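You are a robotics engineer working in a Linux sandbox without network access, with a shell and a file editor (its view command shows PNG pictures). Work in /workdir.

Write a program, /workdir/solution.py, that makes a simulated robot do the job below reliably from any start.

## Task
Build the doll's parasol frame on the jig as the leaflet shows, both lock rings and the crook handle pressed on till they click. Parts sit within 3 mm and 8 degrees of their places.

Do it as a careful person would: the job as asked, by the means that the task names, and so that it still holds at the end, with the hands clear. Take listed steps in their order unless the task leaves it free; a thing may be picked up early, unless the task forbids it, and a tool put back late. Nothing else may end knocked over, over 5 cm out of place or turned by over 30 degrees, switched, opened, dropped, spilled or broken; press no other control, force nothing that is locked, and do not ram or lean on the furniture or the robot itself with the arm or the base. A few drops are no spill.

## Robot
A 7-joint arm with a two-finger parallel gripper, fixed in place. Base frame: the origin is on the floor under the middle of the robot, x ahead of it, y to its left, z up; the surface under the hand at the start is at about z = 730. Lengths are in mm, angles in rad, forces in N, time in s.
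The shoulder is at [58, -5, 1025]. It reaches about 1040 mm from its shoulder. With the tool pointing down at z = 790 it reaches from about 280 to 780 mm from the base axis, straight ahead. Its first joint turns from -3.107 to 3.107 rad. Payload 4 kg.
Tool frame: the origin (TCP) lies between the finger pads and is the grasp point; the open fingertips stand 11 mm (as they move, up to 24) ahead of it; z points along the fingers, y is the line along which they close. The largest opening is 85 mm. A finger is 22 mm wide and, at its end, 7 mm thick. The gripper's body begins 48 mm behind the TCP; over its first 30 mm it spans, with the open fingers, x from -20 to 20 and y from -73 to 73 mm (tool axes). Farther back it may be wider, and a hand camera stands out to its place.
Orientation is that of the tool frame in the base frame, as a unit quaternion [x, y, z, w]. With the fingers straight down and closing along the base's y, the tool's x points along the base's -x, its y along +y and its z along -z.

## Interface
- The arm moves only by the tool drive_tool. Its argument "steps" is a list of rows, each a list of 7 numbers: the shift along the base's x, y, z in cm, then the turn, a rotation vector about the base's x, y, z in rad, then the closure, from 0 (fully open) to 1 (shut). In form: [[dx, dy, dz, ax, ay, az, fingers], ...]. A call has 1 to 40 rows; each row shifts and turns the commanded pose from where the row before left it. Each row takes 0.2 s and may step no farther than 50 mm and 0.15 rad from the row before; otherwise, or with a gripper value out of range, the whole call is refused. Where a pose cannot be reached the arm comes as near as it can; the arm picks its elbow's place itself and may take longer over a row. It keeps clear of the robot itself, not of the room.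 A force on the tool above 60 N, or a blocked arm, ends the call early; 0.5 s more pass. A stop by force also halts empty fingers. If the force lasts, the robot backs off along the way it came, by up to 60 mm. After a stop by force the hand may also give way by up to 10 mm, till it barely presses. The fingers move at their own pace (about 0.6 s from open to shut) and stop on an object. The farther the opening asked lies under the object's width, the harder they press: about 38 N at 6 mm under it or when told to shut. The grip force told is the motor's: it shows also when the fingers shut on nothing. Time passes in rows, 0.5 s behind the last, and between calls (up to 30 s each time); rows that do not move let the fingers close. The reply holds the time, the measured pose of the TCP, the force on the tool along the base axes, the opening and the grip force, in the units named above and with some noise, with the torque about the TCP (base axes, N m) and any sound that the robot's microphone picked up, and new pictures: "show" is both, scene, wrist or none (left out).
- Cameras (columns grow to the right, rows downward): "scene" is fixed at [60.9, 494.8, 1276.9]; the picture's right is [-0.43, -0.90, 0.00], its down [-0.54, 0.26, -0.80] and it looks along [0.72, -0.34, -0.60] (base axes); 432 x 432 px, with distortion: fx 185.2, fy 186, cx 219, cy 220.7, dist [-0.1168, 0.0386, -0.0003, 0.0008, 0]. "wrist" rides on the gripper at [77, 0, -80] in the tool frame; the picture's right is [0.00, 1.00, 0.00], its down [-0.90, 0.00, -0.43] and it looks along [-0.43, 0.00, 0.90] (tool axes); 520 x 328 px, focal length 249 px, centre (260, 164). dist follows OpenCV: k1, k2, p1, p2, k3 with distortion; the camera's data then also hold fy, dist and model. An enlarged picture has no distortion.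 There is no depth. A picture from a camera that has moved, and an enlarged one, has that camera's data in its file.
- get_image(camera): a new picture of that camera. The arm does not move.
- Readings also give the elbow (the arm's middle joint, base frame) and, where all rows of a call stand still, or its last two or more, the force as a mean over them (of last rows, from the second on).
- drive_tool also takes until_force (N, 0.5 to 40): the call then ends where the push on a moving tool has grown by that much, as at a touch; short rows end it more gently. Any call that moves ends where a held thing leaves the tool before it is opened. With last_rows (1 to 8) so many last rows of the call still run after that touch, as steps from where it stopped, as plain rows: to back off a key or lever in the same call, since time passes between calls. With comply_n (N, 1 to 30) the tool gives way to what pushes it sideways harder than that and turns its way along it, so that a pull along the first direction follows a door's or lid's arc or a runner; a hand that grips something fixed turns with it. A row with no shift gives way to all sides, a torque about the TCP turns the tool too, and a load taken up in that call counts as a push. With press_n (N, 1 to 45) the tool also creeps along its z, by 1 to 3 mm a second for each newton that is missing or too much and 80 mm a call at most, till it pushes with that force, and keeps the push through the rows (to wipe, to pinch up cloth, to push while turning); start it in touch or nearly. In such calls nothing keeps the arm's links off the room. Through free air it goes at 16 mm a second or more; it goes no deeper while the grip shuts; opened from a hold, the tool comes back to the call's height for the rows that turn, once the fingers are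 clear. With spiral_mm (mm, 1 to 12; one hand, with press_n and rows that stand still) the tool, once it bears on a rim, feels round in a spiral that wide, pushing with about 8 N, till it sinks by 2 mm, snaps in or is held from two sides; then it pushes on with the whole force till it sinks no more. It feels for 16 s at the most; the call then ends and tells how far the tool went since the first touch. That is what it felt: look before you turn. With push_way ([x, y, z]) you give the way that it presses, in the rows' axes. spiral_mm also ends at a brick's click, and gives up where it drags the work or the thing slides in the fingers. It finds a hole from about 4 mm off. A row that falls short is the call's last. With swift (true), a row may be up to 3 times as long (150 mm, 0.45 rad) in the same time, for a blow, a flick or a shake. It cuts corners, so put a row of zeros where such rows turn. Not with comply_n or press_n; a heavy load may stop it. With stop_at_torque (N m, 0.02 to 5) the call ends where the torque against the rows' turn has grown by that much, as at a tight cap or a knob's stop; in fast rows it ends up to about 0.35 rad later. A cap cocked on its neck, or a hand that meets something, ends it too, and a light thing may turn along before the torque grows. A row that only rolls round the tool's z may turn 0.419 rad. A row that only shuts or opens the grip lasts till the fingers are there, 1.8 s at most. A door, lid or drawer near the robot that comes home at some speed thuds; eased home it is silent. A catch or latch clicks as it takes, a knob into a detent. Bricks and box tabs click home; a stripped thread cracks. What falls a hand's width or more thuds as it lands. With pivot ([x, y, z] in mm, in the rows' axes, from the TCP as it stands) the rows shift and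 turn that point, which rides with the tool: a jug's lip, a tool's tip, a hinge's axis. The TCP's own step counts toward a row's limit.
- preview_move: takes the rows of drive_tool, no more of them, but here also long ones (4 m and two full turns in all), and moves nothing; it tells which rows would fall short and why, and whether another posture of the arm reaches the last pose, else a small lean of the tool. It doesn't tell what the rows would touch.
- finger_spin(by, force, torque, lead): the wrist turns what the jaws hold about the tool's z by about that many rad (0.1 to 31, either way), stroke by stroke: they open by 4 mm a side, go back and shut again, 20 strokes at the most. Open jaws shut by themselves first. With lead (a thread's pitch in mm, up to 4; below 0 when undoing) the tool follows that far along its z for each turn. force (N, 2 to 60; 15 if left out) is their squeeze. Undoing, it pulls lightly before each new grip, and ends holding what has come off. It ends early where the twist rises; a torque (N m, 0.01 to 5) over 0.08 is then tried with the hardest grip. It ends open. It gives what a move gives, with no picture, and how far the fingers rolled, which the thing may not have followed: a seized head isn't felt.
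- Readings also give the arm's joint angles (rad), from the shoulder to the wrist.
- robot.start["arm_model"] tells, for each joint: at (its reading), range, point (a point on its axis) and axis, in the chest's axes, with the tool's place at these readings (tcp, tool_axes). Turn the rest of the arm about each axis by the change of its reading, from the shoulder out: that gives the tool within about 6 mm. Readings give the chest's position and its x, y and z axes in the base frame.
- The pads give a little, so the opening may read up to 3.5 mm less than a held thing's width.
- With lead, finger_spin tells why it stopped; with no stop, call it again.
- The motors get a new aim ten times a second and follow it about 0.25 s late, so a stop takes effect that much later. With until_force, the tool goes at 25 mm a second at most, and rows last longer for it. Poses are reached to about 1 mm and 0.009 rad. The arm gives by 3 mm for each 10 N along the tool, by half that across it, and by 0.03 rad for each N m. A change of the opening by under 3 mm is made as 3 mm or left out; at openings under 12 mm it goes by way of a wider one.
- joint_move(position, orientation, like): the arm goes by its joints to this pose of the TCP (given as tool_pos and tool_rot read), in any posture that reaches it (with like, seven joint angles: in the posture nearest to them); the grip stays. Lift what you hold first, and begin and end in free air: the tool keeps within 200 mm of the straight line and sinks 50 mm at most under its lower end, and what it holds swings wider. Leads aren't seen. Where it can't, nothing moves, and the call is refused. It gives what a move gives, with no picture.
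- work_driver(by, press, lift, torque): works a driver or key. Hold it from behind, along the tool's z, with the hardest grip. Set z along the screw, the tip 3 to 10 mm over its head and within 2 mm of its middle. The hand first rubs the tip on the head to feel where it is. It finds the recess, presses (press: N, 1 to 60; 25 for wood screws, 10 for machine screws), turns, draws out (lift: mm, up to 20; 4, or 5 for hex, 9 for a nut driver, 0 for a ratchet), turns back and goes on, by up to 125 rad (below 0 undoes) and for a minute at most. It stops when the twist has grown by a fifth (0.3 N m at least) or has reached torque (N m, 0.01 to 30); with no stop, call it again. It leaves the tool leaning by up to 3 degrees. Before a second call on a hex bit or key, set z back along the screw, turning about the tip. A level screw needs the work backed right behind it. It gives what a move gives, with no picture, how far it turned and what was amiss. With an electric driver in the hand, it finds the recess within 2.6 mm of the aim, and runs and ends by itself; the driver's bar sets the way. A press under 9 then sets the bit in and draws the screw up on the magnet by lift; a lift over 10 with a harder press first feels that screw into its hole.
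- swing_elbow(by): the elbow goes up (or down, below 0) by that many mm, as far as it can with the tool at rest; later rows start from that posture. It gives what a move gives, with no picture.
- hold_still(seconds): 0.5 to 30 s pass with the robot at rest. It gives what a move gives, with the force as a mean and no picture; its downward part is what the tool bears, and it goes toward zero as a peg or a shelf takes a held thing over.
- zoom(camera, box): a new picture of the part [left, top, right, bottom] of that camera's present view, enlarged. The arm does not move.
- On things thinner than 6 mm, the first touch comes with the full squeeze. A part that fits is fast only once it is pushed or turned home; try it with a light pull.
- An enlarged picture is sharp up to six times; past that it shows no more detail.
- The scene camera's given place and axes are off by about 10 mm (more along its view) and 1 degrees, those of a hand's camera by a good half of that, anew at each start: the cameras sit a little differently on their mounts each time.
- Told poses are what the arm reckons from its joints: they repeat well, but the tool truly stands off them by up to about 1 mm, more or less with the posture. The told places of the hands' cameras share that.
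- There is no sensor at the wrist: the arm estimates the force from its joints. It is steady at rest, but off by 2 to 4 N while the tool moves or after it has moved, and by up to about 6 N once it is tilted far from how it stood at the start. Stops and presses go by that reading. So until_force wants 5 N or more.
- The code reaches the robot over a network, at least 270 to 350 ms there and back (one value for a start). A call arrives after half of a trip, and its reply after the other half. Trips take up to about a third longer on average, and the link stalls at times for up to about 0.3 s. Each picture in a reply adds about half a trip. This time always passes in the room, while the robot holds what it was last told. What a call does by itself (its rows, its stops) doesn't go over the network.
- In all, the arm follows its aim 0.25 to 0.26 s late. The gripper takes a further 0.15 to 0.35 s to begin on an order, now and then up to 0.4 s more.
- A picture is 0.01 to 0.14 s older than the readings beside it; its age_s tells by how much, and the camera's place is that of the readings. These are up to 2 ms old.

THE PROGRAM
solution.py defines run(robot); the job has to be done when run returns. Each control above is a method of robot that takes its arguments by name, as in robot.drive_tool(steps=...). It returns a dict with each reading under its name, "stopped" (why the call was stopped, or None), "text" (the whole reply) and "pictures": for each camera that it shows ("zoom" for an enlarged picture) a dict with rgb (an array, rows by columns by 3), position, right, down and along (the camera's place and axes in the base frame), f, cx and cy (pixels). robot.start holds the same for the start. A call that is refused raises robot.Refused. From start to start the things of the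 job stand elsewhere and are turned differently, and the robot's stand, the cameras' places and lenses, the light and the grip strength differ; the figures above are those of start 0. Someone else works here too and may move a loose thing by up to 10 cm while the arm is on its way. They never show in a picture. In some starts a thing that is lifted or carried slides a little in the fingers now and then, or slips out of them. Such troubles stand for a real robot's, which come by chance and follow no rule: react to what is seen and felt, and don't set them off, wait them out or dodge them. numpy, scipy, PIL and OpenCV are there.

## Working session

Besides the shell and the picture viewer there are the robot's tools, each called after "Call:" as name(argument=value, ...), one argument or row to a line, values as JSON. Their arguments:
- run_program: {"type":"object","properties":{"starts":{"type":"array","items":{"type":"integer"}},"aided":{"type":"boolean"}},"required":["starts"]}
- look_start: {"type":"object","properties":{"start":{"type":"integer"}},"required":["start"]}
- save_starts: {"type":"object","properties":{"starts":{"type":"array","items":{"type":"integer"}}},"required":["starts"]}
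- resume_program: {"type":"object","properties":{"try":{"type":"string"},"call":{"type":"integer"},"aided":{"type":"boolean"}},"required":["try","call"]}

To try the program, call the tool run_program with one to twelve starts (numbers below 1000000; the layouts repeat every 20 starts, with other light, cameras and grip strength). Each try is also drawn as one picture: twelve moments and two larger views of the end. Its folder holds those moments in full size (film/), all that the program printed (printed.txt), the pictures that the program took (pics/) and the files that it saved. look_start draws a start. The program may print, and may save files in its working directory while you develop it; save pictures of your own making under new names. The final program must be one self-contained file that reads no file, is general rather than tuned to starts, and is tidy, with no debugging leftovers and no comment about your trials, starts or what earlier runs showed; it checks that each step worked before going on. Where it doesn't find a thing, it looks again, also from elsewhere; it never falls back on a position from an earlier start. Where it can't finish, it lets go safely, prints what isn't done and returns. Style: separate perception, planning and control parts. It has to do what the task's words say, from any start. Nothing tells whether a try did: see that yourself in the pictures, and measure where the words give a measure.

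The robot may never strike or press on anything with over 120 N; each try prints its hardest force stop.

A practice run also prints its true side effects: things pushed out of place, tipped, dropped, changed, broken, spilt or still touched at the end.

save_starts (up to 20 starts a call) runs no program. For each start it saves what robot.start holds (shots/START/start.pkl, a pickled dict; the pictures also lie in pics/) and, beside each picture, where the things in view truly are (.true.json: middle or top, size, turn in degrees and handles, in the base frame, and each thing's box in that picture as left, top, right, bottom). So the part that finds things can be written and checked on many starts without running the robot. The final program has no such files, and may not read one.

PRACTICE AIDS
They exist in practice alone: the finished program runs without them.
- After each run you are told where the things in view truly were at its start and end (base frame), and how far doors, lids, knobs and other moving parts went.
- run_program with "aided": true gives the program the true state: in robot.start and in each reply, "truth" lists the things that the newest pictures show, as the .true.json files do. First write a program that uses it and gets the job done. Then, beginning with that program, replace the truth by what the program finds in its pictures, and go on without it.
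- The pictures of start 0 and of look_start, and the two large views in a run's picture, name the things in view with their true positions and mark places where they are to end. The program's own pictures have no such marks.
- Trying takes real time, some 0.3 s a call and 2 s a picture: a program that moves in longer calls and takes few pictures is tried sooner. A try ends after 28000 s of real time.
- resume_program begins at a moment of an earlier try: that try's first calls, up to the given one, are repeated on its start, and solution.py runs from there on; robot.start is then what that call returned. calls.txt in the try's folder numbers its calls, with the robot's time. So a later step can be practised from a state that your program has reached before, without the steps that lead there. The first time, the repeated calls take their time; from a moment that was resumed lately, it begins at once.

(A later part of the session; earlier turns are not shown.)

```bash
cd /workdir; wc -l src/*.py; cat src/40_motion.py
```

```text
   281 src/00_geometry.py
   400 src/10_models.py
   246 src/20_fitting.py
   329 src/30_finding.py
   316 src/40_motion.py
   271 src/45_handling.py
   125 src/50_arm.py
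   261 src/55_scout.py
   434 src/60_job.py
  2663 total


# ======================================================================================
# Planning: the arm's postures and its routes
# ======================================================================================

SHOULDER = np.array([60.0, 0.0, 1024.6])
UPPER_ARM, FOREARM, HAND_LENGTH = 420.7, 314.4, 309.5
JOINT_LOW = np.array([-3.05, -0.4, -3.05, 0.035, -3.05, -2.04, -3.05])
JOINT_HIGH = np.array([3.05, 2.2, 3.05, 2.53, 3.05, 2.04, 3.05])
LINKS = ((0, 0, 0), (0, -11.8, UPPER_ARM), (0, 0, 0), (0, 12.8, FOREARM), (0, 0, 0), (0, 0, HAND_LENGTH), (0, 0, 0))
ROW_SHIFT, LOADED_ROW_SHIFT, ROW_TURN = 44.0, 25.0, 0.135
SAFE_INLAND, LOW_CARRY = 50.0, TABLE_Z + 140
UNUSABLE = 1e3


def joint_turns(index, angles):
    """The rotations of one joint for a batch of angles, and its axis."""
    c, s, zero, one = np.cos(angles), np.sin(angles), np.zeros_like(angles), np.ones_like(angles)
    if index % 2:
        return np.stack([c, zero, s, zero, one, zero, -s, zero, c], 1).reshape(-1, 3, 3), np.array([0, 1.0, 0])
    sign = 1.0 if index == 0 else -1.0
    return np.stack([c, -sign * s, zero, sign * s, c, zero, zero, zero, one], 1).reshape(-1, 3, 3), sign * UP


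def forward(joints):
    """For a batch of postures: the tool's poses, the Jacobians (m, rad) and the elbows."""
    axes, place = np.tile(np.eye(3), (len(joints), 1, 1)), np.tile(SHOULDER, (len(joints), 1))
    hinges, places = [], []
    for index, link in enumerate(LINKS):
        turns, axis = joint_turns(index, joints[:, index])
        hinges.append(axes @ axis)
        places.append(place)
        axes = axes @ turns
        place = place + axes @ np.array(link, float)
    hinges, places = np.stack(hinges, 1), np.stack(places, 1)
    poses = np.tile(np.eye(4), (len(joints), 1, 1))
    poses[:, :3, :3], poses[:, :3, 3] = axes * [-1, -1, 1], place
    jacobians = np.concatenate([np.cross(hinges, place[:, None] - places) / 1000, hinges], 2).transpose(0, 2, 1)
    return poses, jacobians, places[:, 3]


def wrist_of(pose):
    return pose[:3, 3] - HAND_LENGTH * pose[:3, 2]


def postures(pose):
    """Postures, elbow up, that put the tool near this pose."""
    reach = wrist_of(pose) - SHOULDER
    distance = norm(reach)
    if not 250 < distance < UPPER_ARM + FOREARM - 3:
        return np.zeros((0, 7))
    out = reach / distance
    along = (distance ** 2 + UPPER_ARM ** 2 - FOREARM ** 2) / (2 * distance)
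    up = unit(UP - out * out[2])
    swivels = np.linspace(-0.9, 0.9, 13)[:, None]
    elbows = along * out + np.sqrt(UPPER_ARM ** 2 - along ** 2) * (np.cos(swivels) * up + np.sin(swivels) * np.cross(out, up))
    forwards = np.where(elbows[:, :2] @ out[:2] > -40, 1, -1)
    q1 = np.arctan2(elbows[:, 1] * forwards, elbows[:, 0] * forwards)
    q2 = np.arccos(elbows[:, 2] / UPPER_ARM) * forwards
    axes = joint_turns(0, q1)[0] @ joint_turns(1, q2)[0]
    forearm = np.einsum("nij,ni->nj", axes, unit(reach - elbows))
    q3, q4 = np.arctan2(-forearm[:, 1], forearm[:, 0]), np.arccos(forearm[:, 2])
    axes = axes @ joint_turns(2, q3)[0] @ joint_turns(3, q4)[0]
    rest = axes.transpose(0, 2, 1) @ (pose[:3, :3] * [-1, -1, 1])
    q5, q6 = -np.arctan2(rest[:, 1, 2], rest[:, 0, 2]), np.arccos(np.clip(rest[:, 2, 2], -1, 1))
    q7 = -np.arctan2(rest[:, 2, 1], -rest[:, 2, 0])
    plain = np.c_[q1, q2, q3, q4, q5, q6, q7]
    return np.vstack([plain, np.c_[plain[:, :4], wrap(q5 + np.pi), -q6, wrap(q7 + np.pi)]])


def elbow_offset(poses, elbows):
    """How far each elbow has swung out of the upright plane through the shoulder and the wrist."""
    out = unit((poses[:, :3, 3] - HAND_LENGTH * poses[:, :3, 2] - SHOULDER)[:, :2])
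    return np.abs(out[:, 0] * (elbows - SHOULDER)[:, 1] - out[:, 1] * (elbows - SHOULDER)[:, 0])


def strain(joints, poses, jacobians, elbows):
    """How near each posture is to a joint's end, to a singularity, to the robot's body or to the bench."""
    room = np.minimum(joints - JOINT_LOW, JOINT_HIGH - joints)
    ease = np.sqrt(np.maximum(np.linalg.eigvalsh(jacobians @ jacobians.transpose(0, 2, 1))[:, 0], 1e-9))
    cost = 2 * np.sum(np.maximum(1 - room / 0.35, 0) ** 2, 1) + (0.06 / ease) ** 2
    cost += np.maximum(1 - (elbows[:, 2] - SHOULDER[2]) / 200, 0) ** 2 + (elbow_offset(poses, elbows) / 260) ** 4
    return cost + UNUSABLE * ((room.min(1) < 0.06) | (ease < 0.018) | (elbows[:, 2] < SHOULDER[2] + 30))


def track(joints, path):
    """Follows a path of poses from a batch of postures as the arm would: last postures, worst strains."""
    joints, worst = joints.copy(), np.zeros(len(joints))
    for pose in path:
        for _ in range(6):
            poses, jacobians, elbows = forward(joints)
            turns = Rotation.from_matrix(pose[:3, :3] @ poses[:, :3, :3].transpose(0, 2, 1)).as_rotvec()
            errors = np.c_[(pose[:3, 3] - poses[:, :3, 3]) / 1000, turns]
            if np.all((norm(errors) < 0.004) | (worst >= UNUSABLE)):
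                break
            damped = jacobians @ jacobians.transpose(0, 2, 1) + 1e-4 * np.eye(6)
            steps = np.einsum("nij,ni->nj", jacobians, np.linalg.solve(damped, errors[..., None])[..., 0])
            joints += steps * np.minimum(1, 0.3 / np.maximum(np.abs(steps).max(1, keepdims=True), 1e-9))
        worst = np.maximum(worst, strain(joints, poses, jacobians, elbows) + UNUSABLE * (norm(errors) > 0.006))
        if worst.min() >= UNUSABLE:
            break
    return joints, worst


def side_and_slant(pose):
    """Splits a tool's orientation into its camera's bearing and a slant away from straight down."""
    upright = swing(pose[:3, 2], -UP) @ pose
    return yaw_of(upright), rotation_vector(inverse(upright) @ pose)


def blend(start, end, parts, long_way=False, bow=0.0):
    """Poses between two tool poses. The tool turns about the vertical the short or the long way round,
    and its path bows out to the left by that much."""
    (side0, slant0), (side1, slant1) = side_and_slant(start), side_and_slant(end)
    sweep, chord = wrap(side1 - side0), end[:3, 3] - start[:3, 3]
    sweep -= long_way * 2 * np.pi * np.sign(sweep)
    aside = bow * unit(np.cross(UP, chord))
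    return [shift(*(start[:3, 3] + part * chord + 4 * part * (1 - part) * aside)) @ tool_axes(side0 + part * sweep)
            @ turn(slant0 + part * (slant1 - slant0)) for part in parts]


def stretch(start, end, row_shift=ROW_SHIFT, long_way=False, bow=0.0, eased=True):
    """The poses of the rows from one pose to another, starting and ending gently."""
    probe = blend(start, end, (0, 0.02, 0.5, 0.52, 0.98, 1), long_way, bow)
    full = max(50 * np.max([np.divide(gap(a, b), (row_shift, ROW_TURN)) for a, b in zip(probe[::2], probe[1::2])]), 0.01)
    count = int(np.ceil(full + 1.5 * eased))
    speeds = np.minimum(1, (np.minimum(np.arange(count), np.arange(count)[::-1]) + 1) / 2.5) if eased else np.ones(count)
    while speeds.max() * full > speeds.sum():
        speeds = np.insert(speeds, len(speeds) // 2, speeds.max())
    return blend(start, end, np.cumsum(speeds) / speeds.sum(), long_way, bow)


def along(path, step):
    """Poses, so far apart at most, along a path of straight pieces on which the tool doesn't turn."""
    poses = [path[0]]
    for start, end in zip(path, path[1:]):
        chord = end[:3, 3] - start[:3, 3]
        poses += [shift(*(part * chord)) @ start for part in np.linspace(0, 1, int(np.ceil(norm(chord) / step)) + 1)[1:]]
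    return poses


def surface_points(shape, spacing=4.0):
    """Points along a shape's edges and round sides."""
    edges = np.concatenate([shape.outline(eye) for eye in np.diag([1e4, 1e4, 1e4])[:1 + bool(len(shape.barrels))]])
    points = [np.linspace(a, b, int(norm(b - a) / spacing) + 2) for a, b in edges]
    points = np.vstack([*points, shape.corners])
    return points[np.unique(np.round(points / (0.6 * spacing)), axis=0, return_index=True)[1]]


@functools.cache
def skin(shape):
    return surface_points(shape)


class Obstacles:
    """The table and the things on it, as the hand and its load must keep clear of them."""

    def __init__(self, bodies):
        self.bodies = list(bodies)
        self.points = np.vstack([np.zeros((0, 3))] + [apply(body.pose, skin(body.shape)) for body in self.bodies])
        self.boxes = [apply(body.pose, body.shape.corners) for body in self.bodies]
        self.boxes = [(corners.min(0), corners.max(0)) for corners in self.boxes]

    def room(self, shape, pose, limit=20.0):
        """How far a shape at this pose stays from everything, up to the limit."""
        corners = apply(pose, shape.corners)
        low, high = corners.min(0) - limit, corners.max(0) + limit
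        room = min(limit, corners[:, 2].min() - TABLE_Z)
        near = self.points[np.all((self.points > low) & (self.points < high), 1)]
        if len(near):
            room = min(room, shape.clearance(apply(inverse(pose), near), limit).min())
        for body, (start, end) in zip(self.bodies, self.boxes):
            inside = corners[np.all((corners > start - limit) & (corners < end + limit), 1)]
            if len(inside):
                room = min(room, body.shape.clearance(apply(inverse(body.pose), inside), limit).min())
        return room

    def room_on(self, path, carried, limit=20.0, give_up=-np.inf):
        """The least room along a path of tool poses for the bodies that ride with the tool."""
        least = limit
        for pose, body in itertools.product(path, carried):
            least = min(least, self.room(body.shape, pose @ body.pose, least))
            if least < give_up:
                break
        return least


def hand_bodies(opening):
    """The pads and the rest of the hand."""
    return [Body(shape(round(opening)), np.eye(4), in_hand=True) for shape in (pads_shape, bulk_shape)]


def work_strain(work):
    """The least strain with which any posture gets through these tool poses."""
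    starts = postures(work[0])
    return track(starts, along(work, 60))[1].min() if len(starts) else UNUSABLE


def lifted(pose, height, upright):
    """The pose raised to this height, set upright if wanted, and drawn in or out where the arm needs that."""
    if height <= pose[2, 3] and not upright:
        return pose
    farthest = np.clip(norm(wrist_of(pose) - SHOULDER), 700, 720)
    pose = raised(pose, max(height - pose[2, 3], 0))
    if upright:
        pose = shift(*pose[:3, 3]) @ tool_axes(side_and_slant(pose)[0])
    reach = wrist_of(pose) - SHOULDER
    flat = np.clip(norm(reach[:2]), 230, np.sqrt(max(farthest ** 2 - reach[2] ** 2, 230 ** 2)))
    return shift(*(unit(reach[:2]) * flat - reach[:2])) @ pose


@dataclass
class Route:
    """Rows to drive, then (if the posture has to change) a move by the joints, then more rows."""
    first: list
    swap: tuple = None
    last: list = field(default_factory=list)


def waypoints(start, goal, loaded):
    """Pairs of poses to pass after the start and before the goal: first plain ones, from low to high, then scattered ones.
    A load should have no long way to fall: before it goes high, low ways that come at the goal from aside are tried."""
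    lowest, random = max(start[2, 3], goal[2, 3]), np.random.default_rng(0)
    heights = [lowest] + [height for height in TABLE_Z + np.array([90, 130, 180, 240, 290, 340]) if height > lowest + 15]

    def beside(pose, height, scatter):
        return lifted(shift(*random.normal(0, scatter, 2)) @ pose @ turn_z(random.normal(0, scatter / 200)), height, random.random() < 0.5)

    plain = [(start, goal)] + [(lifted(start, height, upright), lifted(goal, height, upright))
                               for upright, height in itertools.product((False, True), heights)]
    low = [(above, over) for above, over in plain if loaded and over[2, 3] < LOW_CARRY]
    aside = [(above, shift(*(length * heading(angle))) @ over)
             for above, over in low[1:3] for length in (60, 120) for angle in np.arange(0, 360, 45) * DEG]
    yield low + aside + plain
    yield [(beside(start, height, scatter), beside(goal, height, 70)) for scatter in (0, 0, 0, 60, 60) for height in heights]


def is_direct(sweep):
    """Whether the tool keeps as near to the straight line as a move by the joints must."""
    places = sweep[:, :3, 3]
    line = np.linspace(places[0], places[-1], 30)
    return norm(places[:, None] - line).min(1).max() < 185 and places[:, 2].min() > line[:, 2].min() - 45


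class RoutePlanner:
    """Finds a free route to the first of the poses `work` that ends in a posture fit for them all."""

    def __init__(self, start, joints, work, obstacles, carried, chart):
        self.start, self.goal, self.work, self.joints = start, work[0], along(work, 60), np.array([joints], float)
        self.obstacles, self.carried, self.chart = obstacles, carried, chart
        self.load = next((body for body in carried if isinstance(body, Part)), None)
        self.easiest = work_strain(work)
        self.bearable = max(12.0, track(self.joints, [start])[1][0] + 2)

    def best(self, may_swap):
        for pairs in waypoints(self.start, self.goal, bool(self.load)):
            pairs = [(above, over) for above, over in pairs if self.free(self.start, above) and self.free(over, self.goal)]
            fallback = None
            for route, good in self.by_rows(pairs):
                if good:
                    return route
                fallback = fallback or route
            route = next(self.by_joints(pairs), fallback) if may_swap else fallback
            if route:
                return route
        return None

    def free(self, first, second, *manner):
        ends = [pose for pose in (first, second) if pose is self.start or pose is self.goal]
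        needed = np.clip(0.7 * self.obstacles.room_on(ends, self.carried), 0.5, 12)
        return self.obstacles.room_on(stretch(first, second, 14, *manner, eased=False), self.carried, needed + 1, needed) >= needed

    def rows(self, first, second, *manner):
        return stretch(first, second, LOADED_ROW_SHIFT if self.load else ROW_SHIFT, *manner) if max(gap(first, second)) > 1e-4 else []

    def over_table(self, path):
        """Whether the load stays well away from the table's edge, as far as the path's ends allow."""
        if not self.load:
            return True
        middles = np.array([apply(pose @ self.load.pose, self.load.kind.middle) for pose in [self.start, *path]])
        depths = self.chart.inland(middles)
        return np.all(depths > np.minimum(min(depths[0], depths[-1]) - 15, SAFE_INLAND + (middles[:, 2] - TABLE_Z) / 2))

    def by_rows(self, pairs):
        """Routes that keep the posture, and whether each ends in a good one. A load is carried low and round things if it can be."""
        for (above, over), bow, long_way in itertools.product(pairs, (0, 50, -50, 100, -100, 160, -160), (False, True)):
            if bow and not (self.load and above[2, 3] < LOW_CARRY):
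                continue
            path = self.rows(self.start, above) + self.rows(above, over, long_way, bow) + self.rows(over, self.goal)
            if self.over_table(path) and self.free(above, over, long_way, bow):
                arrived, on_way = track(self.joints, path)
                at_work = track(arrived, self.work)[1][0] if on_way[0] < self.bearable else UNUSABLE
                if at_work < max(self.easiest + 1.2, 6):
                    yield Route(path), at_work < self.easiest + 1.2

    def by_joints(self, pairs):
        """Routes that change the posture in free air."""
        for above, over in sorted(pairs, key=lambda pair: pair[0][2, 3]):
            first, last, options = self.rows(self.start, above), self.rows(over, self.goal), postures(over)
            risen, rising = track(self.joints, first)
            if rising[0] < self.bearable and len(options):
                options = track(options, [over])[0]
                costs = track(options, [over, *last, *self.work])[1] + 0.15 * np.abs(options - risen).max(1)
                sweeps = ((best, forward(np.linspace(risen[0], options[best], 40))[0]) for best in np.argsort(costs))
                for best, sweep in itertools.islice(filter(lambda option: is_direct(option[1]), sweeps), 3):
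                    if costs[best] < UNUSABLE and self.obstacles.room_on(sweep, self.carried, 41, 40) >= 40:
                        yield Route(first, (over, options[best]), last)


def way_out(pose, obstacles, carried):
    """The lowest pose straight above this one at which the hand and its load are clear of all things."""
    for height in range(0, 260, 10):
        if obstacles.room_on([raised(pose, height)], carried, 4) >= 3:
            return raised(pose, height)
    return raised(pose, 40)
```

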